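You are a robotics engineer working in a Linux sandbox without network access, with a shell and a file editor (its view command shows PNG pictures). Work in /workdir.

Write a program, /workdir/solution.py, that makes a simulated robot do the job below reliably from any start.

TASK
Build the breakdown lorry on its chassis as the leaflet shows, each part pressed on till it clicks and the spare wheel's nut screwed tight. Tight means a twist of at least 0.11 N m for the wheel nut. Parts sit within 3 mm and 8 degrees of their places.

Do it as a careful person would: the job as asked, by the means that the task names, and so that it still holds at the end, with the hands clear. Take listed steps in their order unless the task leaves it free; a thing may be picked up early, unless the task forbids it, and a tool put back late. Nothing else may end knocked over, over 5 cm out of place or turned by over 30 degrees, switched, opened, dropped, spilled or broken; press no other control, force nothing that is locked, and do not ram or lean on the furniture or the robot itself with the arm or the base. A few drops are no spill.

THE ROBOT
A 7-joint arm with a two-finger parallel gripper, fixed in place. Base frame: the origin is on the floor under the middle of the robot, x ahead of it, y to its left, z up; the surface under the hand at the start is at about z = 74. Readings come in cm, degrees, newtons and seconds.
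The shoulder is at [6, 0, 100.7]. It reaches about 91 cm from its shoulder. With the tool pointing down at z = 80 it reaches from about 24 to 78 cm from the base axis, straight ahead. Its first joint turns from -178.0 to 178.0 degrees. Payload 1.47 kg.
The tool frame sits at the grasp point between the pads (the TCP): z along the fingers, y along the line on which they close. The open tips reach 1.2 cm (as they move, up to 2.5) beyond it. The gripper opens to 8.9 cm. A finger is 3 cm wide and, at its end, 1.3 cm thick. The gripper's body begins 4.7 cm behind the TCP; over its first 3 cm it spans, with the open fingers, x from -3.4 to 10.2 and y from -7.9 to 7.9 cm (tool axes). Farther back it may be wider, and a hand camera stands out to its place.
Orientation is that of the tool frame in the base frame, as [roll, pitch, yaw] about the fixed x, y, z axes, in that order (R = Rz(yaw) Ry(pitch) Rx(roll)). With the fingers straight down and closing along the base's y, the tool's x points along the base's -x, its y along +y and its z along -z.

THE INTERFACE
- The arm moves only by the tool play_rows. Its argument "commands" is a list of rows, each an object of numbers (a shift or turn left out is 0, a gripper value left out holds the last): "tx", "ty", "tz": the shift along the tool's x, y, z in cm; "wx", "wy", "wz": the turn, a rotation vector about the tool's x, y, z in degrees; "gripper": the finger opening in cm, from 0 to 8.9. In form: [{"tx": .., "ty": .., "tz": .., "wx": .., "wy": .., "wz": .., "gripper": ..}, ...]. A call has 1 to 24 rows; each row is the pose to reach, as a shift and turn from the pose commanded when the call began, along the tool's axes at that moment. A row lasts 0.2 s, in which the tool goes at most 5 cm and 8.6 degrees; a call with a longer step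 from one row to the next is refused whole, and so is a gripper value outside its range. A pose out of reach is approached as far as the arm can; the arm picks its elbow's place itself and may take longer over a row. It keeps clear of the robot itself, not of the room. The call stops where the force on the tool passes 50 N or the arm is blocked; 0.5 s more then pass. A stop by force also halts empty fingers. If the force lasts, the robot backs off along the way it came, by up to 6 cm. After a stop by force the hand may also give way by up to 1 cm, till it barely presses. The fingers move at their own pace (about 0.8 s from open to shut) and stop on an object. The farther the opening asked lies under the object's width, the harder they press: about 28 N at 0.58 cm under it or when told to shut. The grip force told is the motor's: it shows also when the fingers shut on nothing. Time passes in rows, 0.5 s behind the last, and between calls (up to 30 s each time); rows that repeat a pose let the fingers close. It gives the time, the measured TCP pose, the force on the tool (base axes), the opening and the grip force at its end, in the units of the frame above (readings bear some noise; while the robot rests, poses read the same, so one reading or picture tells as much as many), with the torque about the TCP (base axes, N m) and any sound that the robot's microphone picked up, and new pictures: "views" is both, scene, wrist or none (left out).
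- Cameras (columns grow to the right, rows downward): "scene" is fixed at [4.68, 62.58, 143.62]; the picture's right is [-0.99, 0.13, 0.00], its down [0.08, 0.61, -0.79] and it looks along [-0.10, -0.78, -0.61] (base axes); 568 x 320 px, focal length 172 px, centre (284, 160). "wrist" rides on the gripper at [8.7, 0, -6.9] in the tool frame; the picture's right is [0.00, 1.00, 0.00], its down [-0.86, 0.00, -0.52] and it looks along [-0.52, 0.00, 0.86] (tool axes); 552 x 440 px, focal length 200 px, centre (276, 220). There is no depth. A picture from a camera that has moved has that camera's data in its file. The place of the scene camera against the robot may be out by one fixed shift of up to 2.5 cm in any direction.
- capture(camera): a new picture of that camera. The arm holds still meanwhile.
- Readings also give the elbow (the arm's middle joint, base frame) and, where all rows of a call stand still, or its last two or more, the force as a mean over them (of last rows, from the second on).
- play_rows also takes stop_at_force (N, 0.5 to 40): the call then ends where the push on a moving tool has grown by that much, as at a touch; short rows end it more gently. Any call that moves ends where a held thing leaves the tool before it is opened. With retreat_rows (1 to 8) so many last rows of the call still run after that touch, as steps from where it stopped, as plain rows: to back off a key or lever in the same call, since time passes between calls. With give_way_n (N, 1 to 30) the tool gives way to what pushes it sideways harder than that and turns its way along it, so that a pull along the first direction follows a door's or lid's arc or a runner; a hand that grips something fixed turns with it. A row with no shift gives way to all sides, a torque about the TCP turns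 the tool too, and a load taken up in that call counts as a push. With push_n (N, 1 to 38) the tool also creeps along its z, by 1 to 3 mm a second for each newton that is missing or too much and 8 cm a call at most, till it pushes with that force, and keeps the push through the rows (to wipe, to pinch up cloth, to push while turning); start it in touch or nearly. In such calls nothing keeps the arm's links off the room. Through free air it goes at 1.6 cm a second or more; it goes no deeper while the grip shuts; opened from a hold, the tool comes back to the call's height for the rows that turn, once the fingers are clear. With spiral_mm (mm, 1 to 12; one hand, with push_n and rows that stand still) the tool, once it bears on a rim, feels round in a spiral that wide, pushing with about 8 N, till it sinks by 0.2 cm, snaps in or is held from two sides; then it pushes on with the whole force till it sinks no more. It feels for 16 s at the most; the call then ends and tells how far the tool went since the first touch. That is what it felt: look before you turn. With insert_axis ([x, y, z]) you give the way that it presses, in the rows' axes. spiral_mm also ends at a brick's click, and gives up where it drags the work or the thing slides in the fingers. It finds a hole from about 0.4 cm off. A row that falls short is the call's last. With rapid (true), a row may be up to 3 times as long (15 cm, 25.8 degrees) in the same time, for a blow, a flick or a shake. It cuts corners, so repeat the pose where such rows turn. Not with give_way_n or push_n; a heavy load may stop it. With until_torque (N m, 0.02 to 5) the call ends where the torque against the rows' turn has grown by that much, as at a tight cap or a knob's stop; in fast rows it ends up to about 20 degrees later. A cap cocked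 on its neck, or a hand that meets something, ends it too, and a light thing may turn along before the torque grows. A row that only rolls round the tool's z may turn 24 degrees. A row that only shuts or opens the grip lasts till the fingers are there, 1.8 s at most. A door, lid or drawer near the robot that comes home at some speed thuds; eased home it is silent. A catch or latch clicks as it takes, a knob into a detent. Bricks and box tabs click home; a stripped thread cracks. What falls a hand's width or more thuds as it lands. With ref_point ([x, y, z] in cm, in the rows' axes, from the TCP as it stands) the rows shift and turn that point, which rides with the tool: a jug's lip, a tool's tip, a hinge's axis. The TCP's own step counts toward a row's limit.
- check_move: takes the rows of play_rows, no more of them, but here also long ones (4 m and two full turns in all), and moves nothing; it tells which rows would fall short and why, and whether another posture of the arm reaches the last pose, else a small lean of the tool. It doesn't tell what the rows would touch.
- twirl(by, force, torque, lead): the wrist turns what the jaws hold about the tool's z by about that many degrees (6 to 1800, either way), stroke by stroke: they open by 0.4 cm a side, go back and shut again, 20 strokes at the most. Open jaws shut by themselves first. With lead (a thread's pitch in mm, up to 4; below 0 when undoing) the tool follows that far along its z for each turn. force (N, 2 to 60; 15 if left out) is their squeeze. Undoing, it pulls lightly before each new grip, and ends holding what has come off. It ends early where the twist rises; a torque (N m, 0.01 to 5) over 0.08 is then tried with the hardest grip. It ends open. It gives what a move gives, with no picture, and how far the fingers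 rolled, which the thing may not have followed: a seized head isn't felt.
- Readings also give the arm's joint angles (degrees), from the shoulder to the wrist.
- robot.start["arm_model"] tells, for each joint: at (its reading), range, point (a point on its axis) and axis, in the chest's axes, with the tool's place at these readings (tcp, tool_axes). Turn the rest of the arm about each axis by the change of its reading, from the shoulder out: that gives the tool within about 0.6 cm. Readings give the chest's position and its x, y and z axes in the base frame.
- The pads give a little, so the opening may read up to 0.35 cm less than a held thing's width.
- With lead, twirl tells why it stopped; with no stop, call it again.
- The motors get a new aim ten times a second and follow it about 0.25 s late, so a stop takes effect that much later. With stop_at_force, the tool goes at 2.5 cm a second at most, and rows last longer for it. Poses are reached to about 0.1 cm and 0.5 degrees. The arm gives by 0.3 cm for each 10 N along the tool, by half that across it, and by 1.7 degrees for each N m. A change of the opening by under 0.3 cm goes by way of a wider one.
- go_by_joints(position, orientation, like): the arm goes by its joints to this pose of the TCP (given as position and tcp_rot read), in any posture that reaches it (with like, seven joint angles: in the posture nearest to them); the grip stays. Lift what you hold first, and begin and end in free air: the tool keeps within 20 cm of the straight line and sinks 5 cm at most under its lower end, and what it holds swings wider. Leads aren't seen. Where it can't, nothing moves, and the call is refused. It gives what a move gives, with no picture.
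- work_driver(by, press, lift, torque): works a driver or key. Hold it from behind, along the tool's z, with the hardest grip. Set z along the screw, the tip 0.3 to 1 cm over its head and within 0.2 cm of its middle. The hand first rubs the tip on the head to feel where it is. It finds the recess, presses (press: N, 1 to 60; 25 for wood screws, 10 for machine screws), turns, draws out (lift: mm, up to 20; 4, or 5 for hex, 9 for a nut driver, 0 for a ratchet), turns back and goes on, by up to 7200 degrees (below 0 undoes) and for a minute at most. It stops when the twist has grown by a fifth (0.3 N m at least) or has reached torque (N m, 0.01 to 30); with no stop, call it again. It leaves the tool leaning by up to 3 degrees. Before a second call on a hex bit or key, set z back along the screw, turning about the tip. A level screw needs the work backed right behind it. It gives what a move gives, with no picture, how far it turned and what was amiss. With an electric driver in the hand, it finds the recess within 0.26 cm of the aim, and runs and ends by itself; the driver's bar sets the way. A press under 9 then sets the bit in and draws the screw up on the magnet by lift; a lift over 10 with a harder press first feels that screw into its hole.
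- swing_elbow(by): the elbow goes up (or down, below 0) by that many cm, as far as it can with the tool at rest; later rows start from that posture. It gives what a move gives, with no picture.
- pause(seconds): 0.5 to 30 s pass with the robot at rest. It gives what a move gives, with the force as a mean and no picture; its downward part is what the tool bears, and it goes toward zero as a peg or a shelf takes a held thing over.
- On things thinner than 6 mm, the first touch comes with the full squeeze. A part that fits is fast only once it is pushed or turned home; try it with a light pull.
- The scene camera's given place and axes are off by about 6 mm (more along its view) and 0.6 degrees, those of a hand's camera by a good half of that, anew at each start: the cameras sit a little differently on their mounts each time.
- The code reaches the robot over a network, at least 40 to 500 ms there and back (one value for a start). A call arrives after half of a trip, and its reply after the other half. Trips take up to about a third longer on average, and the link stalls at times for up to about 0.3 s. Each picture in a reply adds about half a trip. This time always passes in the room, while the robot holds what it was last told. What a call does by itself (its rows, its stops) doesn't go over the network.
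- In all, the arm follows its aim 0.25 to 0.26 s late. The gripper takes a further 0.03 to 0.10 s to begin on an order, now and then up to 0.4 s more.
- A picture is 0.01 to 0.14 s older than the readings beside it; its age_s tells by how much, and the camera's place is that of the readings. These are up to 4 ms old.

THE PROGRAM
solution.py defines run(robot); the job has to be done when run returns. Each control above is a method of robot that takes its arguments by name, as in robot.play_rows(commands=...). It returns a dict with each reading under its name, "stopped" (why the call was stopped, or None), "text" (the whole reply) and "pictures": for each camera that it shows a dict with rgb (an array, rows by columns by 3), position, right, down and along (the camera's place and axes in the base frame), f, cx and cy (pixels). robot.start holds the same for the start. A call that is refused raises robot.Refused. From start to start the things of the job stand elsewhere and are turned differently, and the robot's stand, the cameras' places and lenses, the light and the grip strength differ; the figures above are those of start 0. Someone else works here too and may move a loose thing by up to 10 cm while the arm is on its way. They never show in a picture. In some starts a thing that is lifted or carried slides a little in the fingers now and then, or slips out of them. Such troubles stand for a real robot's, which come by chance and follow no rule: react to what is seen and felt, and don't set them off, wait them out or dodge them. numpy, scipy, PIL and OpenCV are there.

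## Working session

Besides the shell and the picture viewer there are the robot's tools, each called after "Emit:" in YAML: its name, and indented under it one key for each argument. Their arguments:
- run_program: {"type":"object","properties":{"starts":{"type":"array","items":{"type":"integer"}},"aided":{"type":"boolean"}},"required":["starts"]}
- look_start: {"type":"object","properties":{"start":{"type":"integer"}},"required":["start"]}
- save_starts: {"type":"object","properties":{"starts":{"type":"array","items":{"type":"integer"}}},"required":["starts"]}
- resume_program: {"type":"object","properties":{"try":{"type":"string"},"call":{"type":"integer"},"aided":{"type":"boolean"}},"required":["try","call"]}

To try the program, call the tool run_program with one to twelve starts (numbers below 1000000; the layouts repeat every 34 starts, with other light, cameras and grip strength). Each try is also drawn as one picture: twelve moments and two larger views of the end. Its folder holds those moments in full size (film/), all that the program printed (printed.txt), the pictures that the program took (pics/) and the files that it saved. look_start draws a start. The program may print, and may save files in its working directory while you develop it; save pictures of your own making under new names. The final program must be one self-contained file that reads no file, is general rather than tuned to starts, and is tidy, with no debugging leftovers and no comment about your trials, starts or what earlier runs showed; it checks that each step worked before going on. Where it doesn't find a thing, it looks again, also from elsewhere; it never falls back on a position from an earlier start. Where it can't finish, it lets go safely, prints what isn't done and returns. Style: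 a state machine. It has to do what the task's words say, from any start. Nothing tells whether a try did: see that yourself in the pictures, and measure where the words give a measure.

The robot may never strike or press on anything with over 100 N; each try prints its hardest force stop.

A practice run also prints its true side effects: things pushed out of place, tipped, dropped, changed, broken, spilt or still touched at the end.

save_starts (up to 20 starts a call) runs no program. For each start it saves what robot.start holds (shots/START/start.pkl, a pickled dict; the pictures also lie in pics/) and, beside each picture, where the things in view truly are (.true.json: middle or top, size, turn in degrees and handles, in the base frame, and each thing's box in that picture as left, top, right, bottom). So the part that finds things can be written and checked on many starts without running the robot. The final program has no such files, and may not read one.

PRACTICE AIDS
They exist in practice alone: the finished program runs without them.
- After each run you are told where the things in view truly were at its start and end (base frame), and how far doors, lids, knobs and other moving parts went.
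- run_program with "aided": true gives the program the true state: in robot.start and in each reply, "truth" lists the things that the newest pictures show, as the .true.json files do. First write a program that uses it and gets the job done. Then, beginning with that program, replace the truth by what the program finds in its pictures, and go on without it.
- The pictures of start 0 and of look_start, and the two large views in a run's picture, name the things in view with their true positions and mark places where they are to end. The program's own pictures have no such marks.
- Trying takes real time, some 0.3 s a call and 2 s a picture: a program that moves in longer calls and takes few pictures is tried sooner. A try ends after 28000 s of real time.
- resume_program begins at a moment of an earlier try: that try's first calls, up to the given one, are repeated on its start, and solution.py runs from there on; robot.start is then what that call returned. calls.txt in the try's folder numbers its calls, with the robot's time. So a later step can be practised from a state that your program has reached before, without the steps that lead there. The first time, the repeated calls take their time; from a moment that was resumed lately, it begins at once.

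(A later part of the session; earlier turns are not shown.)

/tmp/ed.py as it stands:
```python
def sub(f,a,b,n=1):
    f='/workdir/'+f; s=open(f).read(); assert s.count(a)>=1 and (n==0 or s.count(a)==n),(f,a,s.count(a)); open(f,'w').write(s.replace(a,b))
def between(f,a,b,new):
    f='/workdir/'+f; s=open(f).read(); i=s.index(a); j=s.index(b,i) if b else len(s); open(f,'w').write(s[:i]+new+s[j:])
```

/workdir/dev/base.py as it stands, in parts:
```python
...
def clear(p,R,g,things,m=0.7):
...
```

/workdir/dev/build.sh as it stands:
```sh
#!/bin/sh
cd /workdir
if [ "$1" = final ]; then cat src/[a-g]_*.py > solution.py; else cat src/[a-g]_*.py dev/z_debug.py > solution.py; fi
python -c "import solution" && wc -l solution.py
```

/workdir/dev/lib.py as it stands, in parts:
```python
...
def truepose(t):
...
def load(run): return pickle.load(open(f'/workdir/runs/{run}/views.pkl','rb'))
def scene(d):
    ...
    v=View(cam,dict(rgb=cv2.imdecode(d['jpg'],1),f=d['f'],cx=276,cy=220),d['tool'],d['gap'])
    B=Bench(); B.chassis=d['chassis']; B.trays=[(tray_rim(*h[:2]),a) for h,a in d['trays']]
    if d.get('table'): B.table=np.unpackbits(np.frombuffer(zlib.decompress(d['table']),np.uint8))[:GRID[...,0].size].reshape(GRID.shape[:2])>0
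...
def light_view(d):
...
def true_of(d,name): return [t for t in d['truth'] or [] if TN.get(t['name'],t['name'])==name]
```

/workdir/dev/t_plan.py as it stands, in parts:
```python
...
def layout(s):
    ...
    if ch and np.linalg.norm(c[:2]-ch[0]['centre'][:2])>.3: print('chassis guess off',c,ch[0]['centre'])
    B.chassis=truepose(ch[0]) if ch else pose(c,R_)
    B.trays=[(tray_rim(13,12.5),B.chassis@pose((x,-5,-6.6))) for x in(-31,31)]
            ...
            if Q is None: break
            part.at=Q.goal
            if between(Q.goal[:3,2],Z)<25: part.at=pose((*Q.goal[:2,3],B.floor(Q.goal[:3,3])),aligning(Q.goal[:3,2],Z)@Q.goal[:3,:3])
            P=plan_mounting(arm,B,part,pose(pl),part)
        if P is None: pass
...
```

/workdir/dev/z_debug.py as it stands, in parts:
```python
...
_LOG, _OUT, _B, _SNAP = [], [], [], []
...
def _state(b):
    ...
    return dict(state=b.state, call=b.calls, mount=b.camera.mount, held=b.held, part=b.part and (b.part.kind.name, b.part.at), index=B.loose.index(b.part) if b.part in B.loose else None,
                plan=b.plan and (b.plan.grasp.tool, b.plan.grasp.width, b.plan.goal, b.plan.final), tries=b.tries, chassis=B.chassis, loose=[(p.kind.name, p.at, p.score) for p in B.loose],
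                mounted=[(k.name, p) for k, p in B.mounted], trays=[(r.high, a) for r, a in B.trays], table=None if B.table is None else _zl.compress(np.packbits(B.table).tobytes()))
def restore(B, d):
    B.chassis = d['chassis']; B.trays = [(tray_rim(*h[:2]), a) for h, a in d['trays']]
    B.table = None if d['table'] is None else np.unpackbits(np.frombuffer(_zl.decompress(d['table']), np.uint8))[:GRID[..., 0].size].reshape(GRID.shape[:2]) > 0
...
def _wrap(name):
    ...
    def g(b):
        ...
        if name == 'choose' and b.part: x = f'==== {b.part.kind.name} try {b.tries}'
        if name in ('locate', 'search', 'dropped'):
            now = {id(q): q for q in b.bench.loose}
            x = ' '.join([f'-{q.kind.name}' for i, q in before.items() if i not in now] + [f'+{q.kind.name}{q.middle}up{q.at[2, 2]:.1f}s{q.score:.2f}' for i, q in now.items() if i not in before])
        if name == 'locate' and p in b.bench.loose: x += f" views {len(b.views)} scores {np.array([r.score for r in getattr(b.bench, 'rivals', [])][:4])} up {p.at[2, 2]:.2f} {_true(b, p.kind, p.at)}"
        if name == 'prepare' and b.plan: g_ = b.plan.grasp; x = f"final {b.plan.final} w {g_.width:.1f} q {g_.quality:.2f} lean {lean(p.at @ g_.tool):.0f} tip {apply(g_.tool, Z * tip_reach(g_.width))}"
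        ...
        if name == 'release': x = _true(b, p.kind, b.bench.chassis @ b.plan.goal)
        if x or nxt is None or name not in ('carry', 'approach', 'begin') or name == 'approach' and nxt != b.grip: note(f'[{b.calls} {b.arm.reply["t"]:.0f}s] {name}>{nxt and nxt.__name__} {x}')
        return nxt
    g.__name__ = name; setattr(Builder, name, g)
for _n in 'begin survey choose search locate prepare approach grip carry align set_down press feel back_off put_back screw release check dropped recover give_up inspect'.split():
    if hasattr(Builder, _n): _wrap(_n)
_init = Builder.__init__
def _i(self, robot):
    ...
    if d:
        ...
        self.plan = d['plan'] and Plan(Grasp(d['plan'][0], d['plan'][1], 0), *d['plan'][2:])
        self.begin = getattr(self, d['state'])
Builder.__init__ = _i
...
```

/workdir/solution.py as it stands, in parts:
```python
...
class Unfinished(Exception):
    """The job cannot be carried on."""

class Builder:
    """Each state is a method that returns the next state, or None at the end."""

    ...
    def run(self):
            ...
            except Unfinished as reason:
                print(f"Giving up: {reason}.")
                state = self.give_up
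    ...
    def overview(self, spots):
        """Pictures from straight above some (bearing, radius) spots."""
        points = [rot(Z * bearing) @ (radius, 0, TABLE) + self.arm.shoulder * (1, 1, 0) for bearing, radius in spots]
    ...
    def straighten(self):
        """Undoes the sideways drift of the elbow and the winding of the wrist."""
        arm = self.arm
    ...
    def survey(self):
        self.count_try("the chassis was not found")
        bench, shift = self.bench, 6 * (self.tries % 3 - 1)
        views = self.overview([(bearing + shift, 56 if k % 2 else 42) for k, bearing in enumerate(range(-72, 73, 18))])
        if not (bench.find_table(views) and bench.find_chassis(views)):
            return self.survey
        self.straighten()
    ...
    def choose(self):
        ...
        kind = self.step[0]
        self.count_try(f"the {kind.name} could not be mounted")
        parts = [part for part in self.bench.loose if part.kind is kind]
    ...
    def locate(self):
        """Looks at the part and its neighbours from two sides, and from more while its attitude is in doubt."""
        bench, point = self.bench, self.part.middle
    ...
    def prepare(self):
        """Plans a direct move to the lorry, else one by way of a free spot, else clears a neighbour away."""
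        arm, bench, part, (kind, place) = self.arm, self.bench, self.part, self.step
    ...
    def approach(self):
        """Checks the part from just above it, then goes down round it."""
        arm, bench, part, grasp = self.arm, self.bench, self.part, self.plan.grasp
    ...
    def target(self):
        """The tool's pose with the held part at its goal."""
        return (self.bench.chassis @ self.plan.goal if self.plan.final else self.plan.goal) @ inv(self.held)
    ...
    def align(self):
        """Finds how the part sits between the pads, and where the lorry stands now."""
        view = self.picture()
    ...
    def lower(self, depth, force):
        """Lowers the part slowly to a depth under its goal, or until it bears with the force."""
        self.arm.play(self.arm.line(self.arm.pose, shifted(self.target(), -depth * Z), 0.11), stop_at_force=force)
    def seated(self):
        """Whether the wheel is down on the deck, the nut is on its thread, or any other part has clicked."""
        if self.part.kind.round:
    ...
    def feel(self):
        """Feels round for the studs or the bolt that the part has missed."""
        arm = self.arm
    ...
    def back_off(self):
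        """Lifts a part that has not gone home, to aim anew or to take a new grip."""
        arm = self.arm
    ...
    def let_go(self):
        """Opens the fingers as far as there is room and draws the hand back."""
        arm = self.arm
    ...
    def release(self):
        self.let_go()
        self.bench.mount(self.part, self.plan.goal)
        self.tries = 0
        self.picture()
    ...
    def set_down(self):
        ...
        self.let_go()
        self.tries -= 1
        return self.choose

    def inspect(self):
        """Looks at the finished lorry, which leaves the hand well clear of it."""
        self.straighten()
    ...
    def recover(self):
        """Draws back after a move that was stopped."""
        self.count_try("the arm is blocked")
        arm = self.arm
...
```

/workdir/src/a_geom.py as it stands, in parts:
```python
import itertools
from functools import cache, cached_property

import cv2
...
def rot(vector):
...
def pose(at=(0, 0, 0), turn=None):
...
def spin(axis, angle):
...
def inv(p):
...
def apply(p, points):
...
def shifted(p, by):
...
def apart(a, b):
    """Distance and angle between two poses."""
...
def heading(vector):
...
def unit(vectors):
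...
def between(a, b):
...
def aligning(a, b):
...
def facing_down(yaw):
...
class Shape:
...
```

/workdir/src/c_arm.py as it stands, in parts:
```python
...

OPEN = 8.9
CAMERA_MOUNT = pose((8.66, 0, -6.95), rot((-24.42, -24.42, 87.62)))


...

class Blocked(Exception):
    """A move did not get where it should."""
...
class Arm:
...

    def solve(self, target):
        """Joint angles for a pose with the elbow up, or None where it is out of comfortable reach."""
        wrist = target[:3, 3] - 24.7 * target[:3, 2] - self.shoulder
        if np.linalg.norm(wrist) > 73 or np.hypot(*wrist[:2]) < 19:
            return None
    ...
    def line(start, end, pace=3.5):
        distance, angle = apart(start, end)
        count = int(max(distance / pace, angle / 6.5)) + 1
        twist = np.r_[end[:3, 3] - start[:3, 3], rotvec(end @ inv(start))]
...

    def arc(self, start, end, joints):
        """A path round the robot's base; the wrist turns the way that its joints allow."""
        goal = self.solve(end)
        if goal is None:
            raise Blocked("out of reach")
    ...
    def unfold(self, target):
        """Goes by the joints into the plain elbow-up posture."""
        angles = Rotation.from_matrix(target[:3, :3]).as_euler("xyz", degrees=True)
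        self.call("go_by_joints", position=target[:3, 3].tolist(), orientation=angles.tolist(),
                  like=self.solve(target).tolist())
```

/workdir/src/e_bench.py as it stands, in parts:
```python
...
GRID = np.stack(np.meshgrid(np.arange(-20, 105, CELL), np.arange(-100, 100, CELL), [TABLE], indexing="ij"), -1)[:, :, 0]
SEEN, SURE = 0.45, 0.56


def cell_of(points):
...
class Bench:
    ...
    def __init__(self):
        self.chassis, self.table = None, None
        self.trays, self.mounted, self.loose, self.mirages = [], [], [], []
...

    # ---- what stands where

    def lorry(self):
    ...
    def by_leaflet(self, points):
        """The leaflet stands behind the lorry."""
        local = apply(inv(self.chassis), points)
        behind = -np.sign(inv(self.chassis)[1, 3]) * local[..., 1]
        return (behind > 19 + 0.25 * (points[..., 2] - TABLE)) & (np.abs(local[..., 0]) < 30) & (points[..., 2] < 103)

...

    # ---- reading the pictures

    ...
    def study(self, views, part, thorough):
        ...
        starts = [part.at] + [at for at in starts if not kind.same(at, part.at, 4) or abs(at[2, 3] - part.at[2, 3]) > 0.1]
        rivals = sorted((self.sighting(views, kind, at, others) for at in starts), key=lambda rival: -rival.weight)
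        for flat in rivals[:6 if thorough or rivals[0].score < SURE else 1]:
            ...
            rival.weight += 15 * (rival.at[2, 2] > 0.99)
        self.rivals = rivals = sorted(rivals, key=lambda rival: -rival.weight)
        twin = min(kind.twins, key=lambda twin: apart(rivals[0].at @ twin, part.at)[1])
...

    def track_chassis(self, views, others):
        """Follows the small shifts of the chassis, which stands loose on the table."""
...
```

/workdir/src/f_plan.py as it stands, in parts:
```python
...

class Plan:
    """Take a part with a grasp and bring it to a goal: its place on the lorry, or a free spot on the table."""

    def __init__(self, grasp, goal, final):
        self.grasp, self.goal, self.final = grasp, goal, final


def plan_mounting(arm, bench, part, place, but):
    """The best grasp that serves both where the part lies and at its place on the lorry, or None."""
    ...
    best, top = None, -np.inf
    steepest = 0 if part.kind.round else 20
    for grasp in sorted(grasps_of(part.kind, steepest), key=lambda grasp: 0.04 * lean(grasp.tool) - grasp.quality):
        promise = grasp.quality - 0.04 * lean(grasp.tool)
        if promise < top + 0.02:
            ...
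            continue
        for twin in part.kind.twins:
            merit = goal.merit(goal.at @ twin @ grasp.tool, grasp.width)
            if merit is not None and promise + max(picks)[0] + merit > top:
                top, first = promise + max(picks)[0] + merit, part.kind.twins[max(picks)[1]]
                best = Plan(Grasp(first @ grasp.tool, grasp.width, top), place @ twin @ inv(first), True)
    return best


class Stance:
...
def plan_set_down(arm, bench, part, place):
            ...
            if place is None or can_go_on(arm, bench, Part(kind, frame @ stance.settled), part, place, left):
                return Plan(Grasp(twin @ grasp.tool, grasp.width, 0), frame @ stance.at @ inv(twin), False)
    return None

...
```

View /workdir/runs/011_start0/film.png

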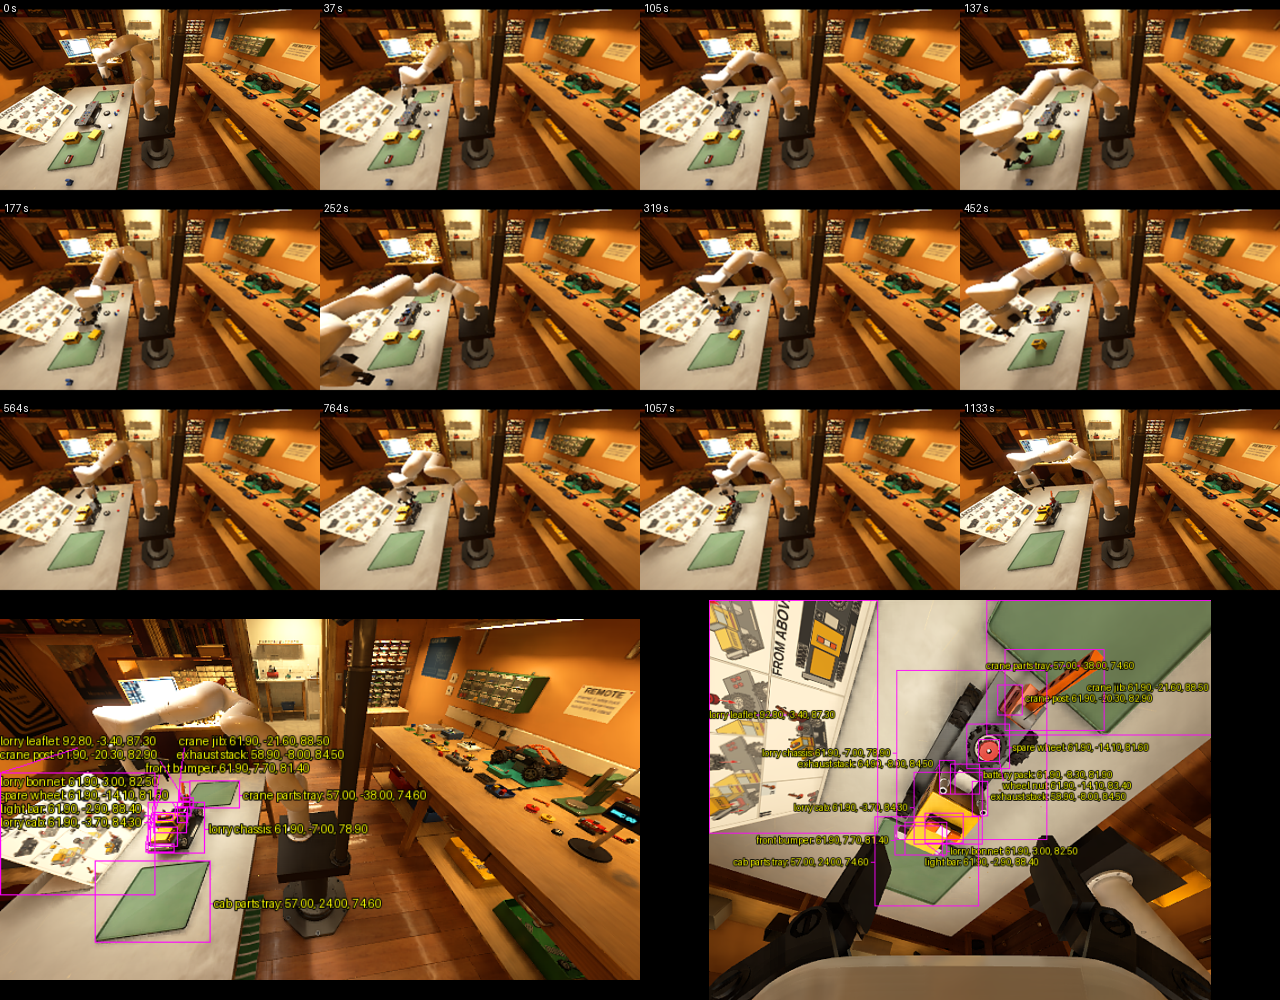

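```bash
cd /workdir && cat > src/g_job.py <<'E'


# --------------------------------------------------------- the state machine

NUT_TORQUE, NUT_PITCH = 0.15, 1.0
TALLEST = max(kind.shape.high[2] for kind in KINDS.values())
MOST_TRIES = 14


class Unfinished(Exception):
    """The job cannot be carried on."""


class Builder:
    """Each state is a method that returns the next state, or None at the end."""

    def __init__(self, robot):
        self.arm, self.bench, self.camera = Arm(robot), Bench(), Camera()
        self.part = self.plan = self.held = self.last_seen = None
        self.views, self.tries, self.presses, self.lorry_lost = [], 0, 0, True

    def run(self):
        state = self.begin
        while state:
            try:
                state = state()
            except Dropped:
                state = self.dropped
            except Blocked as trouble:
                print(f"Held up in {state.__name__}: {trouble}.")
                state = self.recover
            except Unfinished as reason:
                print(f"Giving up: {reason}.")
                state = self.give_up

    @property
    def step(self):
        name, place = LEAFLET[len(self.bench.mounted)]
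        return KINDS[name], pose(place)

    def count_try(self, what):
        self.tries += 1
        if self.tries > MOST_TRIES:
            raise Unfinished(what)

    # ---- moving and looking

    def cleared(self, tools):
        """Tool poses raised over all that stands or may stand there, and drawn in from the leaflet and the limit of reach."""
        arm, bench, holding = self.arm, self.bench, self.held is not None
        relief = np.maximum(bench.relief(3, self.part if holding else None), TABLE + TALLEST) + 1.5
        points = np.vstack([hand_outline(arm.gap)] + ([apply(self.held, self.part.kind.hull.cloud)] if holding else []))
        out = []
        for tool in tools:
            for _ in range(40):
                placed = apply(tool, points)
                tool = shifted(tool, Z * max((relief[cell_of(placed)] - placed[:, 2]).max(), 0))
                if np.linalg.norm(arm.wrist(tool)) < WRIST_REACH - 0.3 and not bench.by_leaflet(placed).any():
                    break
                tool = shifted(tool, -0.7 * unit(arm.wrist(tool) * (1, 1, 0)))
            out.append(tool)
        return out

    def travel(self, target, gap=None, **options):
        """Goes to a pose over everything on the table."""
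        arm = self.arm
        stops = self.cleared([arm.pose] + arm.arc(arm.pose, target))
        heights, order = np.array([stop[2, 3] for stop in stops]), np.arange(len(stops))
        heights = (heights - 1.5 * np.maximum(np.abs(order[:, None] - order) - 1, 0)).max(1)
        stops = [arm.pose] + [shifted(stop, Z * (height - stop[2, 3])) for stop, height in zip(stops, heights)]
        path = [row for a, b in zip(stops, stops[1:]) for row in arm.line(a, b, 4.4)]
        arm.follow(path + arm.line(stops[-1], target, 2.5), gap, **options)

    def picture(self):
        arm = self.arm
        if "wrist" not in (arm.reply.get("pictures") or {}):
            arm.play([arm.pose], views="wrist")
        return View(self.camera, arm.reply["pictures"]["wrist"], arm.pose, arm.gap)

    def aimed(self, point, turn, distance, lean, row):
        """The pose for a picture of a point, with the hand turned so much from facing away from the robot."""
        return self.camera.aimed(point, heading(point - self.arm.shoulder) + turn, distance, lean, row)

    def look(self, point, turn, distance, lean=0, row=-0.1):
        target = self.arm.within_reach(self.aimed(point, turn, distance, lean, row))
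        self.travel(self.cleared([target])[0], OPEN, views="wrist")
        return self.picture()

    def look_aslant(self):
        """Adds a picture of the part from a side that shows it well and that the pictures so far lack."""
        arm, part = self.arm, self.part
        points, others = apply(part.at, part.kind.shape.cloud[::9]), self.bench.bodies(but=part)
        tools = [self.aimed(part.middle, turn + 7 * (self.tries % 3 - 1), 19, -12, 0) for turn in range(-160, 161, 20)]
        choices = []
        for tool in self.cleared(tools):
            joints, camera = arm.solve(tool), tool @ self.camera.mount
            right, down, ahead = apply(inv(camera), part.middle)
            if joints is None or abs(right) > 0.8 * ahead or not -0.7 * ahead < down < 0.3 * ahead:
                continue
            sight = camera[:3, 3] - part.middle
            hidden = np.any([shape.hides(apply(inv(at), points), apply(inv(at), camera[:3, 3])) for shape, at in others], 0)
            new = min([between(sight, view.eye - part.middle) for view in self.views], default=0)
            endwise = min(abs(unit(sight) @ part.at[:3, 0]), 0.55)
            choices.append((min(new, 70) / 50 + 1.5 * endwise - 2 * hidden.mean() - np.linalg.norm(sight) / 12
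                            - abs(joints[6] - arm.joints[6]) / 900, tool))
        if choices:
            self.travel(max(choices, key=lambda choice: choice[0])[1], OPEN, views="wrist")
        self.views.append(self.picture() if choices else self.look(part.middle, 50 * len(self.views) - 70, 25))

    def overview(self, spots, height=35):
        """Pictures from straight above some (bearing, radius) spots."""
        points = [rot(Z * bearing) @ (radius, 0, TABLE) + self.arm.shoulder * (1, 1, 0) for bearing, radius in spots]
        if np.linalg.norm(points[-1] - self.arm.pose[:3, 3]) < np.linalg.norm(points[0] - self.arm.pose[:3, 3]):
            points.reverse()
        return [self.look(point, 0, height, 25, -0.1) for point in points]

    def straighten(self, always=False):
        """Undoes the sideways drift of the elbow and the winding of the wrist."""
        arm = self.arm
        if always or abs(arm.joints[2]) > 30 or arm.solve(arm.pose) is None:
            outward = (arm.pose[:3, 3] - arm.shoulder) * (1, 1, 0)
            home = arm.shoulder + unit(outward) * np.clip(np.linalg.norm(outward), 40, 52) + 3 * Z * (self.held is not None)
            lifted = self.cleared([arm.pose])[0]
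            arm.play(arm.line(arm.pose, lifted) + arm.line(lifted, pose(home, lifted[:3, :3])))
            arm.unfold(pose(home, facing_down(heading(outward))))

    # ---- getting to know the table

    def begin(self):
        bearing = np.clip(heading(self.arm.pose[:3, 3] - self.arm.shoulder), -70, 70)
        self.arm.unfold(pose(rot(Z * bearing) @ (42, 0, 104) + self.arm.shoulder * (1, 1, 0), facing_down(bearing)))
        return self.survey

    def survey(self):
        """Finds the table, the lorry and the parts, and calibrates the camera on the lorry."""
        self.count_try("the chassis was not found")
        self.straighten()
        bench, shift = self.bench, 6 * (self.tries % 3 - 1)
        views = self.overview([(bearing + shift, 56 if k % 2 else 42) for k, bearing in enumerate(range(-72, 73, 18))])
        if not (bench.find_table(views) and bench.find_chassis(views)):
            return self.survey
        self.straighten()
        close = [self.look(apply(bench.chassis, X * x), turn, distance, lean, -0.25)
                 for x, turn, distance, lean in ((0, 0, 23, 20), (4, -80, 19, 0), (0, 0, 20, 0), (-4, 80, 19, 0))]
        rivals, first_mount = [], self.camera.mount
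        for turn in (0, 180):
            self.camera.mount = first_mount
            rivals.append((*calibrate(close, bench.built, bench.chassis @ spin(Z, turn)), self.camera.mount))
            if rivals[-1][1] > 0.54:
                break
        bench.chassis, share, self.camera.mount = max(rivals, key=lambda rival: rival[1])
        if share < 0.42 - 0.01 * self.tries:
            bench.chassis, self.camera.mount = None, first_mount
            return self.survey
        bench.find_table(views)
        bench.loose, self.lorry_lost = [], False
        bench.find_parts(views + close, SEEN)
        self.tries = max(self.tries - 1, 0)
        return self.choose

    def choose(self):
        """Picks the part for the leaflet's next step; one that has failed again and again is looked for anew."""
        if self.lorry_lost:
            return self.survey
        if len(self.bench.mounted) == len(LEAFLET):
            return self.inspect
        kind = self.step[0]
        self.count_try(f"the {kind.name} could not be mounted")
        parts = sorted([part for part in self.bench.loose if part.kind is kind], key=lambda part: -part.score)
        if parts and self.tries % 5 == 0:
            self.bench.dismiss(parts.pop())
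            return self.search
        if not parts:
            return self.search if self.last_seen is None else self.look_round
        self.part = parts[(self.tries - 1) // 2 % len(parts)]
        return self.locate

    def look_round(self):
        """Looks from three sides at the place where a part went missing."""
        bench, point, self.last_seen = self.bench, self.last_seen, None
        self.straighten()
        side = 1 if self.arm.joints[6] < 0 else -1
        views = [self.look(point, side * turn, 28, 8) for turn in (115, 0, -115)]
        bench.review(views, SURE)
        if bench.missing() and np.linalg.norm(point - bench.chassis[:3, 3]) < 28:
            bench.find_on_lorry(views)
        bench.find_parts(views, SEEN)
        return self.choose

    def search(self):
        """Looks over the whole table and the lorry again for what is missing; doubtful parts are judged anew."""
        bench = self.bench
        self.straighten()
        middle = heading(bench.chassis[:3, 3] - self.arm.shoulder) + 5 * (self.tries % 3 - 1)
        if self.tries < 4:
            views = self.overview([(middle + turn, (42, 60)[k % 2]) for k, turn in enumerate(range(-54, 55, 18))])
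        else:
            views = self.overview([(middle + turn, (40, 66, 53)[k % 3]) for k, turn in enumerate(range(-56, 57, 8))], 26)
        bench.loose = [part for part in bench.loose if part.score > SURE]
        bench.review(views, SEEN - 0.005 * self.tries)
        if self.step[0] in bench.missing():
            self.last_seen = bench.chassis[:3, 3] + bench.chassis[:3, 0] * 8 * (self.tries % 3 - 1)
            bench.mirages = bench.mirages[1:]
        return self.choose

    def locate(self):
        """Looks at the part and its neighbours from two sides, and from more while its attitude is in doubt."""
        bench, part = self.bench, self.part
        self.straighten()
        self.views, self.last_seen = [], part.middle
        self.look_aslant()
        self.look_aslant()
        bench.review(self.views, SURE)
        if part not in bench.loose:
            return self.choose
        while bench.study(self.views, part, self.tries > 1) < CLEAR_LEAD and len(self.views) < 5:
            self.look_aslant()
        if part.score < SEEN:
            bench.dismiss(part)
            return self.choose
        return self.prepare

    # ---- handling a part

    def prepare(self):
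        """Plans a direct move to the lorry, else one by way of a free spot, else clears a neighbour away."""
        arm, bench, part, (kind, place) = self.arm, self.bench, self.part, self.step
        if part.kind is not kind:
            self.plan = plan_set_down(arm, bench, part, None)
            return self.approach if self.plan else self.choose
        self.plan = plan_mounting(arm, bench, part, place, part) or plan_set_down(arm, bench, part, place)
        if self.plan:
            return self.approach
        for other in sorted(bench.loose, key=lambda other: np.linalg.norm(other.middle - part.middle)):
            near = np.linalg.norm(other.middle - part.middle) < 5 + other.kind.shape.radius + kind.shape.radius
            if near and other.kind is not kind and plan_set_down(arm, bench, other, None):
                self.part = other
                return self.locate
        return self.choose

    def approach(self):
        """Checks the part from just above it, then goes down round it."""
        arm, bench, part, grasp = self.arm, self.bench, self.part, self.plan.grasp
        shape, others = part.kind.shape, bench.bodies(but=part)
        gap = Station(arm, bench, part.at, part).opening(part.at @ grasp.tool, grasp.width, 1.8)
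        self.travel(part.at @ grasp.tool @ pose(-Z * 5.5), gap, views="wrist")
        view = self.picture()
        spread = (0.5, 0.5, 0.003, 0.02, 0.02, 0.01 if part.kind.round else 2)
        at = snap_to([view], shape, part.at, twist_grid((0.3, 0.3, 0, 0, 0, 0), 5), others, 6)
        at = fit([view] + self.views, shape, at, stiffness(spread), others, (3, 2, 1.5, 1.5))[0]
        if judge([view], shape, at, others)[0] < 0.38 or apart(at, part.at)[0] > 0.6:
            return self.choose
        part.at = at
        target = at @ grasp.tool
        arm.follow(arm.line(arm.pose, target @ pose(-Z * 3.5), 1.5))
        arm.follow(arm.line(arm.pose, target, 0.4), stop_at_force=6)
        arm.settle(target)
        return self.grip

    def grip(self):
        """Shuts the fingers; their gap must then be the part's width."""
        arm, grasp = self.arm, self.plan.grasp
        opened = arm.gap
        arm.set_gap(0)
        if abs(arm.gap - grasp.width + 0.1) > 0.4:
            arm.set_gap(max(opened, arm.gap + 0.6))
            arm.move(arm.pose @ pose(-Z * 5.5))
            return self.choose
        self.held, self.presses = inv(grasp.tool), 0
        arm.move(shifted(arm.pose, 3 * Z), pace=1)
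        return self.carry

    def target(self):
        """The tool's pose with the held part at its goal."""
        return (self.bench.chassis @ self.plan.goal if self.plan.final else self.plan.goal) @ inv(self.held)

    def height(self):
        return self.arm.pose[2, 3] - self.target()[2, 3]

    def carry(self):
        arm = self.arm
        hover = shifted(self.target(), Z * (BOLT_TOP + 1 if self.part.kind.round else 3))
        self.travel(self.cleared([hover])[0])
        arm.follow(arm.line(arm.pose, hover, 0.5), stop_at_force=8, views="wrist")
        return self.align

    def align(self):
        """Finds how the part sits between the pads, and where the lorry stands now."""
        arm, bench, kind, grasp = self.arm, self.bench, self.part.kind, self.plan.grasp
        if arm.gap < grasp.width - 0.7:
            raise Dropped()
        view = self.picture()
        self.held, score = pose_in_hand(view, kind, self.held, Z * (tip_reach(grasp.width) - 0.6), self.presses > 0)
        if not self.plan.final:
            return self.set_down
        self.lorry_lost = not bench.track_chassis([view], [(kind.shape, view.tool @ self.held)])
        room = Station(arm, bench, self.target(), self.part).clearance(self.target(), grasp.width, grasp.width)
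        return self.put_back if self.lorry_lost or score < 0.35 or room < 0.03 else self.press

    def lower(self, depth, force):
        """Lowers the part slowly to a depth under its goal, or until it bears with the force."""
        self.arm.play(self.arm.line(self.arm.pose, shifted(self.target(), -depth * Z), 0.11), stop_at_force=force)

    def seated(self):
        """Whether the wheel is down on the deck, the nut is on its thread, or any other part has clicked."""
        if self.part.kind.round:
            return self.height() < (1.0 if self.part.kind is WHEEL else 0.85)
        return any("snap" in sound for sound in self.arm.sounds)

    def press(self):
        arm, kind = self.arm, self.part.kind
        lead = BOLT_TOP - self.step[1][2, 3] if kind.round else STUD_HEIGHT
        start = shifted(self.target(), Z * (lead + 0.6))
        arm.sounds.clear()
        arm.play(arm.line(arm.pose, start, 0.6) + [start], stop_at_force=8)
        if not arm.reply["stopped"]:
            arm.settle(start, 0.03)
            self.lower(0.12, 4 if kind is NUT else 8)
        if not self.seated() and self.height() < 0.35:
            self.lower(0.7, 15)
        return self.feel if not self.seated() else self.screw if kind is NUT else self.release

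    def feel(self):
        """Feels round for the studs or the bolt that the part has missed."""
        arm = self.arm
        if self.height() < (BOLT_TOP + 0.7 if self.part.kind.round else 2 * STUD_HEIGHT):
            arm.play([arm.pose] * 2, push_n=12, spiral_mm=3, insert_axis=(-arm.pose[2, :3]).tolist())
        return self.back_off if not self.seated() else self.screw if self.part.kind is NUT else self.release

    def back_off(self):
        """Lifts a part that has not gone home, to aim anew or to take a new grip."""
        arm = self.arm
        arm.play(arm.line(arm.pose, shifted(arm.pose, 1.2 * Z), 0.15))
        self.presses += 1
        return self.carry if self.presses < 2 else self.put_back

    def put_back(self):
        self.plan = Plan(self.plan.grasp, self.part.at, self.part.at)
        self.tries += 1
        return self.carry

    def screw(self):
        """Turns the nut until it is down on the wheel and its twist has risen to the torque."""
        arm, turned = self.arm, 0
        for _ in range(5):
            reply = arm.call("twirl", by=1200, force=15, torque=NUT_TORQUE, lead=NUT_PITCH)
            turned += abs(reply["fingers rolled"])
            if "torque asked for" in str(reply["stopped"]):
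                return self.release if turned > 720 else self.unscrew
        self.let_go()
        raise Dropped()

    def unscrew(self):
        """Takes off a nut that has jammed at the start of its thread."""
        self.arm.call("twirl", by=-1100, force=30, lead=-NUT_PITCH)
        self.arm.set_gap(0)
        self.presses += 1
        return self.back_off

    def let_go(self):
        """Opens the fingers as far as there is room and draws the hand back."""
        arm = self.arm
        station = Station(arm, self.bench, arm.pose, self.part)
        self.held = None
        arm.set_gap(max(station.opening(arm.pose, self.plan.grasp.width, 1.4), arm.gap))
        arm.play(arm.line(arm.pose, arm.pose @ pose(-Z * 5.5), 1.2), views="wrist")

    def release(self):
        """Lets go of the mounted part and sees that it has stayed."""
        bench, part = self.bench, self.part
        self.let_go()
        if bench.shows_mounted([self.picture()], part, self.plan.goal) < 0.3:
            self.straighten()
            views = [self.look(apply(bench.chassis, self.plan.goal[:3, 3]), turn, 24) for turn in (60, -60)]
            if bench.shows_mounted(views, part, self.plan.goal) < 0.3:
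                raise Dropped()
        bench.mount(part, self.plan.goal)
        self.tries, self.last_seen = 0, None
        return self.choose

    def set_down(self):
        arm = self.arm
        arm.play(arm.line(arm.pose, shifted(self.target(), 0.8 * Z), 0.6), stop_at_force=4)
        if not arm.reply["stopped"]:
            self.lower(0.3, 3)
        self.part.at = self.plan.rest
        self.let_go()
        self.tries -= 0.5
        return self.choose

    def inspect(self):
        """Looks at the finished lorry, which leaves the hand well clear of it."""
        self.straighten()
        views = [self.look(self.bench.chassis[:3, 3], turn, 28) for turn in (60, -60)]
        whole = self.bench.track_chassis(views, [])
        print("The lorry is built." if whole else "All parts went home, but the last look did not confirm the lorry.")
        return None

    # ---- troubles

    def dropped(self):
        """Goes to look for the part under the place where it left the fingers."""
        arm = self.arm
        self.held, self.last_seen = None, np.r_[arm.pose[:2, 3], TABLE + 3]
        self.bench.loose.remove(self.part)
        arm.play(arm.line(arm.pose, shifted(arm.pose, 4 * Z), 2))
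        return self.look_round

    def recover(self):
        """Draws back after a move that was stopped, and unwinds the arm if it fell short."""
        self.count_try("the arm is blocked")
        arm, touched = self.arm, self.arm.reply["stopped"]
        arm.play(arm.line(arm.pose, shifted(arm.pose, 5 * (Z if self.held is not None else -arm.pose[:3, 2])), 1))
        if not touched:
            self.straighten(always=True)
        if self.held is None:
            return self.choose
        self.presses += 1
        self.lorry_lost |= bool(touched) and self.plan.final and self.presses > 1
        return self.put_back if self.plan.final and self.presses > 1 else self.carry

    def give_up(self):
        """Puts down what the hand holds, lifts it clear and tells what is left."""
        arm = self.arm
        with suppress(Blocked, Dropped):
            if self.held is not None:
                self.put_back()
                self.carry()
                self.set_down()
        with suppress(Blocked, Dropped):
            if self.held is not None:
                arm.play(arm.line(arm.pose, pose((*arm.pose[:2, 3], TABLE), arm.pose[:3, :3]), 0.5), stop_at_force=3)
                self.let_go()
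            arm.play(arm.line(arm.pose, shifted(self.cleared([arm.pose])[0], 4 * Z)))
        print("Not done: " + ", ".join(name for name, _ in LEAFLET[len(self.bench.mounted):]) + ".")
        return None


def run(robot):
    Builder(robot).run()
E
python - <<'E'
import sys; sys.path.insert(0,'/tmp')
from ed import *
sub('src/a_geom.py','import itertools\n','import itertools\nfrom contextlib import suppress\n')
sub('src/c_arm.py','OPEN = 8.9\n','OPEN = 8.9\nWRIST_REACH = 73\n')
sub('src/c_arm.py','''class Blocked(Exception):''','''def hand_outline(gap):
    """Points a few cm apart that bound the fingertips, the gripper's body and the wrist."""
    grids = [((-1.5, 1.5), (-5, -1.7, 1.7, 5), [tip_reach(gap)]), ((-3.5, 1, 5.7, 10.4), (-7.9, -4, 0, 4, 7.9), (-4.7, -12)),
             ((-5, 0, 5), (-5, 0, 5), (-18, -25))]
    return np.array([point for grid in grids for point in itertools.product(*grid)])


class Blocked(Exception):''')
sub('src/c_arm.py','''    def solve(self, target):''','''    def wrist(self, tool):
        """Where the wrist is, seen from the shoulder."""
        return tool[:3, 3] - 24.7 * tool[:3, 2] - self.shoulder

    def solve(self, target):''')
sub('src/c_arm.py','''        wrist = target[:3, 3] - 24.7 * target[:3, 2] - self.shoulder
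        if np.linalg.norm(wrist) > 73 or''','''        wrist = self.wrist(target)
        if np.linalg.norm(wrist) > WRIST_REACH or''')
sub('src/c_arm.py','angle / 6.5','angle / 7.5')
sub('src/c_arm.py','''    def arc(self, start, end, joints):''','''    def arc(self, start, end):''')
sub('src/c_arm.py','''        goal = self.solve(end)
        if goal is None:''','''        joints, goal = self.joints, self.solve(end)
        if goal is None:''')
sub('src/c_arm.py','''        angles = Rotation.from_matrix(target[:3, :3]).as_euler("xyz", degrees=True)
        self.call("go_by_joints", position=target[:3, 3].tolist(), orientation=angles.tolist(),
                  like=self.solve(target).tolist())
''','''        target = self.within_reach(target)
        angles = Rotation.from_matrix(target[:3, :3]).as_euler("xyz", degrees=True)
        self.call("go_by_joints", position=target[:3, 3].tolist(), orientation=angles.tolist(),
                  like=self.solve(target).tolist())
''')
sub('src/e_bench.py','SEEN, SURE = 0.45, 0.56\n','SEEN, SURE = 0.45, 0.56\nCLEAR_LEAD = 30\n')
sub('src/e_bench.py','''    # ---- what stands where
''','''    def dismiss(self, part):
        """Forgets a loose part, and is slower to believe in it there again."""
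        self.loose.remove(part)
        self.mirages.append((part.kind, part.middle))

    # ---- what stands where
''')
sub('src/e_bench.py','''        """The leaflet stands behind the lorry."""
        local = apply(inv(self.chassis), points)
        behind = -np.sign(inv(self.chassis)[1, 3]) * local[..., 1]
''','''        """The leaflet stands behind the place where the lorry was first seen."""
        if self.stand is None:
            return np.zeros(points.shape[:-1], bool)
        local = apply(inv(self.stand), points)
        behind = -np.sign(inv(self.stand)[1, 3]) * local[..., 1]
''')
sub('src/e_bench.py','self.chassis, self.table = None, None','self.chassis = self.stand = self.table = None')
sub('src/g_job.py','''        bench.find_table(views)
        bench.loose,''','''        bench.stand = bench.chassis if bench.stand is None else bench.stand
        bench.find_table(views)
        bench.loose,''')
sub('src/e_bench.py','''    def track_chassis(self, views, others):''','''    def shows_mounted(self, views, part, place):
        """The score of a part at a place on the lorry."""
        return judge(views, part.kind.shape, self.chassis @ place, self.bodies(but=part))[0]

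    def track_chassis(self, views, others):''')
sub('src/e_bench.py','''        self.rivals = rivals = sorted''','''        rivals = sorted''')
between('src/f_plan.py','class Plan:','def plan_mounting','''class Plan:
    """Take a part with a grasp to a goal: its place in the chassis' frame, or a pose from which it settles into a rest."""

    def __init__(self, grasp, goal, rest=None):
        self.grasp, self.goal, self.rest, self.final = grasp, goal, rest, rest is None


''')
sub('src/f_plan.py','''        for twin in part.kind.twins:
            merit = goal.merit(goal.at @ twin @ grasp.tool, grasp.width)
            if merit is not None and promise + max(picks)[0] + merit > top:
                top, first = promise + max(picks)[0] + merit, part.kind.twins[max(picks)[1]]
                best = Plan(Grasp(first @ grasp.tool, grasp.width, top), place @ twin @ inv(first), True)
''','''        for twin in part.kind.twins:
            at_goal = goal.merit(goal.at @ twin @ grasp.tool, grasp.width)
            for at_pick, k in picks if at_goal is not None else ():
                first = part.kind.twins[k]
                merit = promise + at_pick + at_goal - 0.002 * (apart(part.at @ first, goal.at @ twin)[1] - least_turn)
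                if merit > top:
                    top, best = merit, Plan(Grasp(first @ grasp.tool, grasp.width, merit), place @ twin @ inv(first))
''')
sub('src/f_plan.py','''    steepest = 0 if part.kind.round else 20
''','''    steepest = 0 if part.kind.round else 20
    least_turn = min(apart(part.at, goal.at @ twin)[1] for twin in part.kind.twins)
''')
sub('src/f_plan.py','frame @ stance.at @ inv(twin), False)','frame @ stance.at @ inv(twin),\n                            frame @ stance.settled @ inv(twin))')
sub('src/g_job.py','''        self.tries -= 0.5
''','''        self.tries -= 1
''')
sub('src/g_job.py','''        self.plan = Plan(self.plan.grasp, self.part.at, self.part.at)
        self.tries += 1
''','''        self.plan = Plan(self.plan.grasp, self.part.at, self.part.at)
''')
sub('src/g_job.py','''        self.let_go()
        self.tries -= 1
''','''        self.let_go()
''')
sub('dev/lib.py',"B=Bench(); B.chassis=d['chassis'];","B=Bench(); B.stand=B.chassis=d['chassis'];")
sub('dev/t_plan.py',"B.chassis=truepose(ch[0]) if ch else pose(c,R_)","B.stand=B.chassis=truepose(ch[0]) if ch else pose(c,R_)")
sub('dev/t_plan.py',"""            part.at=Q.goal
            if between(Q.goal[:3,2],Z)<25: part.at=pose((*Q.goal[:2,3],B.floor(Q.goal[:3,3])),aligning(Q.goal[:3,2],Z)@Q.goal[:3,:3])
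""","            part.at=Q.rest\n")
# debug layer
sub('dev/z_debug.py',"b.plan.goal, b.plan.final), tries=b.tries,","b.plan.goal, b.plan.rest), tries=b.tries, last_seen=b.last_seen, stand=B.stand,")
sub('dev/z_debug.py',"    B.chassis = d['chassis']; B.trays","    B.chassis = d['chassis']; B.stand = d.get('stand', d['chassis']); B.trays")
sub('dev/z_debug.py',"        self.begin = getattr(self, d['state'])","        self.begin = getattr(self, d['state']); self.last_seen = d.get('last_seen'); self.lorry_lost = False")
sub('dev/z_debug.py',"if name in ('locate', 'search', 'dropped'):","if name in ('locate', 'search', 'look_round'):")
sub('dev/z_debug.py',"""f" views {len(b.views)} scores {np.array([r.score for r in getattr(b.bench, 'rivals', [])][:4])} up""","""f" views {len(b.views)} score {p.score:.2f} up""")
sub('dev/z_debug.py',"release check dropped","unscrew look_round release dropped")
sub('dev/z_debug.py',"        if x or nxt is None","        x += ''.join(_X); _X.clear()\n        if x or nxt is None")
sub('dev/z_debug.py',"_init = Builder.__init__",'''_X = []
def _spy(owner, name, show):
    f = owner[name] if isinstance(owner, dict) else getattr(owner, name)
    def g(*a, **k):
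        r = f(*a, **k); _X.append(show(r, *a)); return r
    owner.__setitem__(name, g) if isinstance(owner, dict) else setattr(owner, name, g)
_spy(Bench, 'study', lambda r, *a: f' lead {r:.0f}')
_spy(Bench, 'shows_mounted', lambda r, *a: f' shown {r:.2f}')
_spy(globals(), 'pose_in_hand', lambda r, v, k, h, *a: f' hand {r[1]:.2f}' + ('' if r[0] is h else f' SLID {twist_from(h, r[0])}'))
_spy(globals(), 'calibrate', lambda r, *a: f' cal {r[1]:.2f}')
_spy(globals(), 'fit', lambda r, v, sh, *a: f' track {r[1]:.2f}' if sh is _B[0].bench.built and _B[0].state != 'survey' else '')
_spy(globals(), 'judge', lambda r, *a: f' above {r[0]:.2f}' if _B[0].state == 'approach' else '')
_spy(Arm, 'call', lambda r, s, c: f" twirl {r['fingers rolled']} {r['stopped']}" if c == 'twirl' else '')
_init = Builder.__init__''')
E
sh dev/build.sh
cat > dev/t_hand.py <<'E'
from lib import *
for run in sys.argv[1:]:
    o=[]
    for d in load(run):
        if d['state']!='align': continue
        v=light_view(d); k=KINDS[d['part'][0]]; t0=time.time()
        h,s=pose_in_hand(v,k,d['held'],Z*(tip_reach(d['plan'][1])-.6),False)
        T=true_of(d,k.name); c=apply(v.tool@h,k.shape.middle); c0=apply(v.tool@d['held'],k.shape.middle)
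        if not T: continue
        t=min(T,key=lambda t:np.linalg.norm(t['centre']-c)); e=c-t['centre']; e0=c0-t['centre']
        if h is not d['held'] or np.linalg.norm(e0)>.25 or s<.5: print(run,d['call'],k.name,'score %.2f'%s,'changed',twist_from(d['held'],h)[[0,2,4]],'err before',e0,'after',e,'tilt true',t['tilt'],'est %.0f'%between((v.tool@h)[:3,2],Z))
        o.append(s)
    print(run,len(o),np.sort(o)[:4],'%.1fs'%(time.time()-t0))
E
export OPENBLAS_NUM_THREADS=1 MALLOC_MMAP_THRESHOLD_=1000000000 MALLOC_TRIM_THRESHOLD_=1000000000; cd dev; (python t_hand.py 011_start0 011_start12 011_start14 > /tmp/h1 2>&1 &  python t_hand.py 011_start19 011_start22 011_start25 > /tmp/h2 2>&1; wait); cat /tmp/h1 /tmp/h2
```

```text
2000 solution.py
011_start0 26 battery pack score 0.48 changed [0. 0. 0.] err before [-0.05  0.02 -0.01] after [-0.05  0.02 -0.01] tilt true 0 est 0
011_start0 45 drive motor score 0.59 changed [ 0.07 -0.02  4.11] err before [0.05 0.03 0.01] after [0.02 0.03 0.03] tilt true 1 est 4
011_start0 80 seat score 0.74 changed [-0.23  0.13 -7.7 ] err before [ 0.01  0.04 -0.02] after [ 0.01  0.01 -0.16] tilt true 0 est 8
011_start0 133 bumper score 0.51 changed [ 0.5   0.93 20.1 ] err before [ 0.02 -0.03 -0.02] after [ 0.25 -0.03 -0.99] tilt true 0 est 20
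011_start0 155 bonnet score 0.48 changed [0.01 0.25 6.13] err before [-0.    0.09  0.03] after [-0.    0.28  0.08] tilt true 90 est 84
011_start0 175 bonnet score 0.78 changed [-0.06  0.16 -1.04] err before [0.02 0.04 0.01] after [ 0.02 -0.1  -0.12] tilt true 10 est 11
011_start0 229 wheel nut score 0.51 changed [ 0.08 -0.09  4.05] err before [ 0.11 -0.03 -0.07] after [ 0.14 -0.03  0.02] tilt true 0 est 4
011_start0 270 exhaust stack score 0.31 changed [ -1.28   0.75 -20.2 ] err before [ 0.01 -0.01  0.02] after [ 0.01 -0.08 -0.97] tilt true 1 est 20
011_start0 18 [0.31 0.48 0.48 0.51] 0.7s
011_start12 23 battery pack score 0.50 changed [0.06 0.05 1.81] err before [0.   0.03 0.05] after [0.02 0.03 0.  ] tilt true 0 est 2
011_start12 42 drive motor score 0.54 changed [ 0.09 -0.11  5.09] err before [-0.02 -0.11 -0.07] after [-0.02 -0.07  0.03] tilt true 0 est 5
011_start12 78 seat score 0.69 changed [-0.3   0.26 -9.87] err before [0.05 0.03 0.01] after [ 0.05 -0.01 -0.28] tilt true 0 est 10
011_start12 96 seat score 0.63 changed [-0.29  0.13 -4.64] err before [-0.05 -0.04 -0.09] after [-0.2  -0.04 -0.18] tilt true 1 est 4
011_start12 133 bumper score 0.52 changed [ 0.48  0.93 19.4 ] err before [-0.06 -0.05 -0.01] after [ 0.16 -0.06 -0.99] tilt true 1 est 19
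011_start12 155 bonnet score 0.27 changed [ 0.04  0.18 -7.63] err before [-0.07 -0.06  0.03] after [ 0.02 -0.11  0.11] tilt true 80 est 92
011_start12 175 bonnet score 0.65 changed [ 0.06 -0.05  2.99] err before [-0.01  0.01  0.  ] after [ 0.09 -0.05  0.08] tilt true 180 est 3
011_start12 206 bonnet score 0.33 changed [ 1.07  1.4  22.77] err before [ 0.03 -0.   -0.57] after [ 0.03 -0.35 -2.14] tilt true 180 est 23
011_start12 209 bonnet score 0.34 changed [ 1.05  1.38 22.52] err before [ 0.05 -0.01 -0.56] after [ 0.06 -0.35 -2.1 ] tilt true 180 est 23
011_start12 213 bonnet score 0.35 changed [ 1.08  1.3  23.2 ] err before [-0.02  0.08 -0.52] after [ 0.15  0.38 -1.99] tilt true 180 est 23
011_start12 233 bonnet score 0.36 changed [ 1.05  1.39 22.41] err before [-0.01 -0.1  -0.51] after [ 0.   -0.44 -2.06] tilt true 180 est 23
011_start12 237 bonnet score 0.38 changed [ 1.06  1.31 22.76] err before [ 0.    0.11 -0.57] after [ 0.16  0.41 -2.04] tilt true 180 est 23
011_start12 257 bonnet score 0.35 changed [ 0.94  1.01 20.02] err before [ 0.05  0.12 -0.48] after [ 0.05 -0.18 -1.62] tilt true 180 est 20
011_start12 261 bonnet score 0.24 changed [ 0.91  1.27 19.38] err before [-0.14 -0.13 -0.55] after [ 0.01  0.12 -1.95] tilt true 180 est 19
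011_start12 16 [0.24 0.27 0.33 0.34] 0.9s
011_start14 24 battery pack score 0.34 changed [ 0.71  1.41 22.4 ] err before [ 0.04 -0.02 -0.02] after [ 0.26 -0.02 -1.53] tilt true 0 est 23
011_start14 42 drive motor score 0.66 changed [ 0.35  0.18 19.45] err before [0.04 0.01 0.1 ] after [-0.08  0.   -0.16] tilt true 0 est 20
011_start14 77 seat score 0.69 changed [-0.22  0.28 -7.19] err before [-0.03 -0.08  0.14] after [-0.03 -0.11 -0.16] tilt true 1 est 7
011_start14 95 seat score 0.38 changed [ -1.17   1.28 -26.15] err before [ 0.01  0.03 -0.06] after [-0.25 -0.12 -1.54] tilt true 0 est 26
011_start14 150 cab score 0.56 changed [ 0.89 -0.11  8.46] err before [ 0.    0.39 -0.07] after [ 0.    0.04 -0.01] tilt true 80 est 8
011_start14 153 cab score 0.55 changed [ 0.49 -0.1   4.57] err before [ 0.07  0.42 -0.19] after [ 0.07  0.22 -0.11] tilt true 80 est 5
011_start14 157 cab score 0.33 changed [ 0.28 -0.06  2.66] err before [-0.33  0.07 -0.31] after [-0.22  0.08 -0.25] tilt true 79 est 2
011_start14 170 cab score 0.50 changed [ 0.84 -0.15  7.89] err before [ 0.1   0.56 -0.25] after [ 0.1   0.22 -0.13] tilt true 80 est 8
011_start14 174 cab score 0.42 changed [ 0.77 -0.17  7.25] err before [-0.54  0.02 -0.21] after [-0.24  0.05 -0.07] tilt true 81 est 7
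011_start14 190 cab score 0.58 changed [ 0.82 -0.1   7.72] err before [ 0.08  0.44 -0.04] after [0.08 0.11 0.02] tilt true 81 est 8
011_start14 194 cab score 0.40 changed [0. 0. 0.] err before [-0.28  0.03 -0.46] after [-0.28  0.03 -0.46] tilt true 87 est 0
011_start14 13 [0.33 0.34 0.38 0.4 ] 1.2s
011_start19 41 drive motor score 0.65 changed [ 0.38  0.06 20.94] err before [ 0.06  0.02 -0.02] after [-0.07  0.02 -0.17] tilt true 0 est 21
011_start19 60 dashboard score 0.61 changed [0.15 0.38 3.59] err before [-0.05 -0.02  0.39] after [-0.05 -0.13 -0.04] tilt true 6 est 4
011_start19 96 seat score 0.65 changed [ -0.37   0.07 -12.08] err before [ 0.02  0.07 -0.07] after [ 0.02  0.12 -0.18] tilt true 1 est 12
011_start19 115 seat score 0.63 changed [0.01 0.34 0.16] err before [-0.07 -0.06  0.28] after [-0.06 -0.06 -0.06] tilt true 0 est 0
011_start19 158 bumper score 0.48 changed [-0.    0.43  6.84] err before [0.02 0.   0.24] after [ 0.2  -0.31  0.12] tilt true 90 est 83
011_start19 8 [0.48 0.56 0.61 0.62] 0.6s
011_start22 26 battery pack score 0.45 changed [0. 0. 0.] err before [ 0.04  0.06 -0.06] after [ 0.04  0.06 -0.06] tilt true 0 est 0
011_start22 45 drive motor score 0.67 changed [0.09 0.15 4.7 ] err before [-0.1   0.02 -0.03] after [-0.13  0.02 -0.18] tilt true 0 est 5
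011_start22 79 seat score 0.53 changed [-0.21  0.07 -6.79] err before [-0.05  0.06  0.04] after [-0.04  0.09 -0.04] tilt true 1 est 7
011_start22 98 seat score 0.57 changed [0.03 0.21 0.41] err before [-0.04 -0.05  0.05] after [-0.03 -0.05 -0.16] tilt true 1 est 1
011_start22 118 cab score 0.44 changed [0. 0. 0.] err before [-0.11  0.04 -0.66] after [-0.11  0.04 -0.66] tilt true 1 est 0
011_start22 144 bumper score 0.36 changed [-0.01 -0.2  18.88] err before [-0.14 -0.3   0.01] after [-0.34 -0.19  0.36] tilt true 90 est 71
011_start22 168 bumper score 0.50 changed [0.09 0.87 7.15] err before [-0.09  0.04  0.05] after [ 0.14 -0.35 -0.78] tilt true 170 est 17
011_start22 185 bumper score 0.60 changed [ 0.   -0.21  0.13] err before [ 0.05  0.35 -0.1 ] after [0.14 0.19 0.  ] tilt true 90 est 90
011_start22 10 [0.36 0.44 0.45 0.5 ] 0.5s
011_start25 44 drive motor score 0.56 changed [0.08 0.19 4.37] err before [0.05 0.15 0.24] after [0.05 0.12 0.05] tilt true 2 est 4
011_start25 62 dashboard score 0.61 changed [-0.1  -0.02 -2.93] err before [-0.01  0.04  0.  ] after [-0.01  0.04  0.04] tilt true 0 est 3
011_start25 81 seat score 0.73 changed [-0.17  0.4  -5.49] err before [0.01 0.1  0.02] after [ 0.01  0.07 -0.38] tilt true 1 est 5
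011_start25 135 bumper score 0.48 changed [ 0.45  0.85 17.91] err before [-0.04  0.03  0.02] after [-0.25  0.03 -0.87] tilt true 0 est 18
011_start25 248 bonnet score 0.52 changed [-0.04  0.17 -0.9 ] err before [ 0.07 -0.03  0.2 ] after [ 0.06 -0.01  0.03] tilt true 3 est 1
011_start25 267 spare wheel score 0.46 changed [0. 0. 0.] err before [ 0.08 -0.06  0.01] after [ 0.08 -0.06  0.01] tilt true 0 est 0
011_start25 300 wheel nut score 0.48 changed [ 0.08 -0.05  3.84] err before [ 0.14 -0.01  0.02] after [ 0.17 -0.01  0.07] tilt true 1 est 4
011_start25 13 [0.46 0.48 0.48 0.5 ] 0.4s
```

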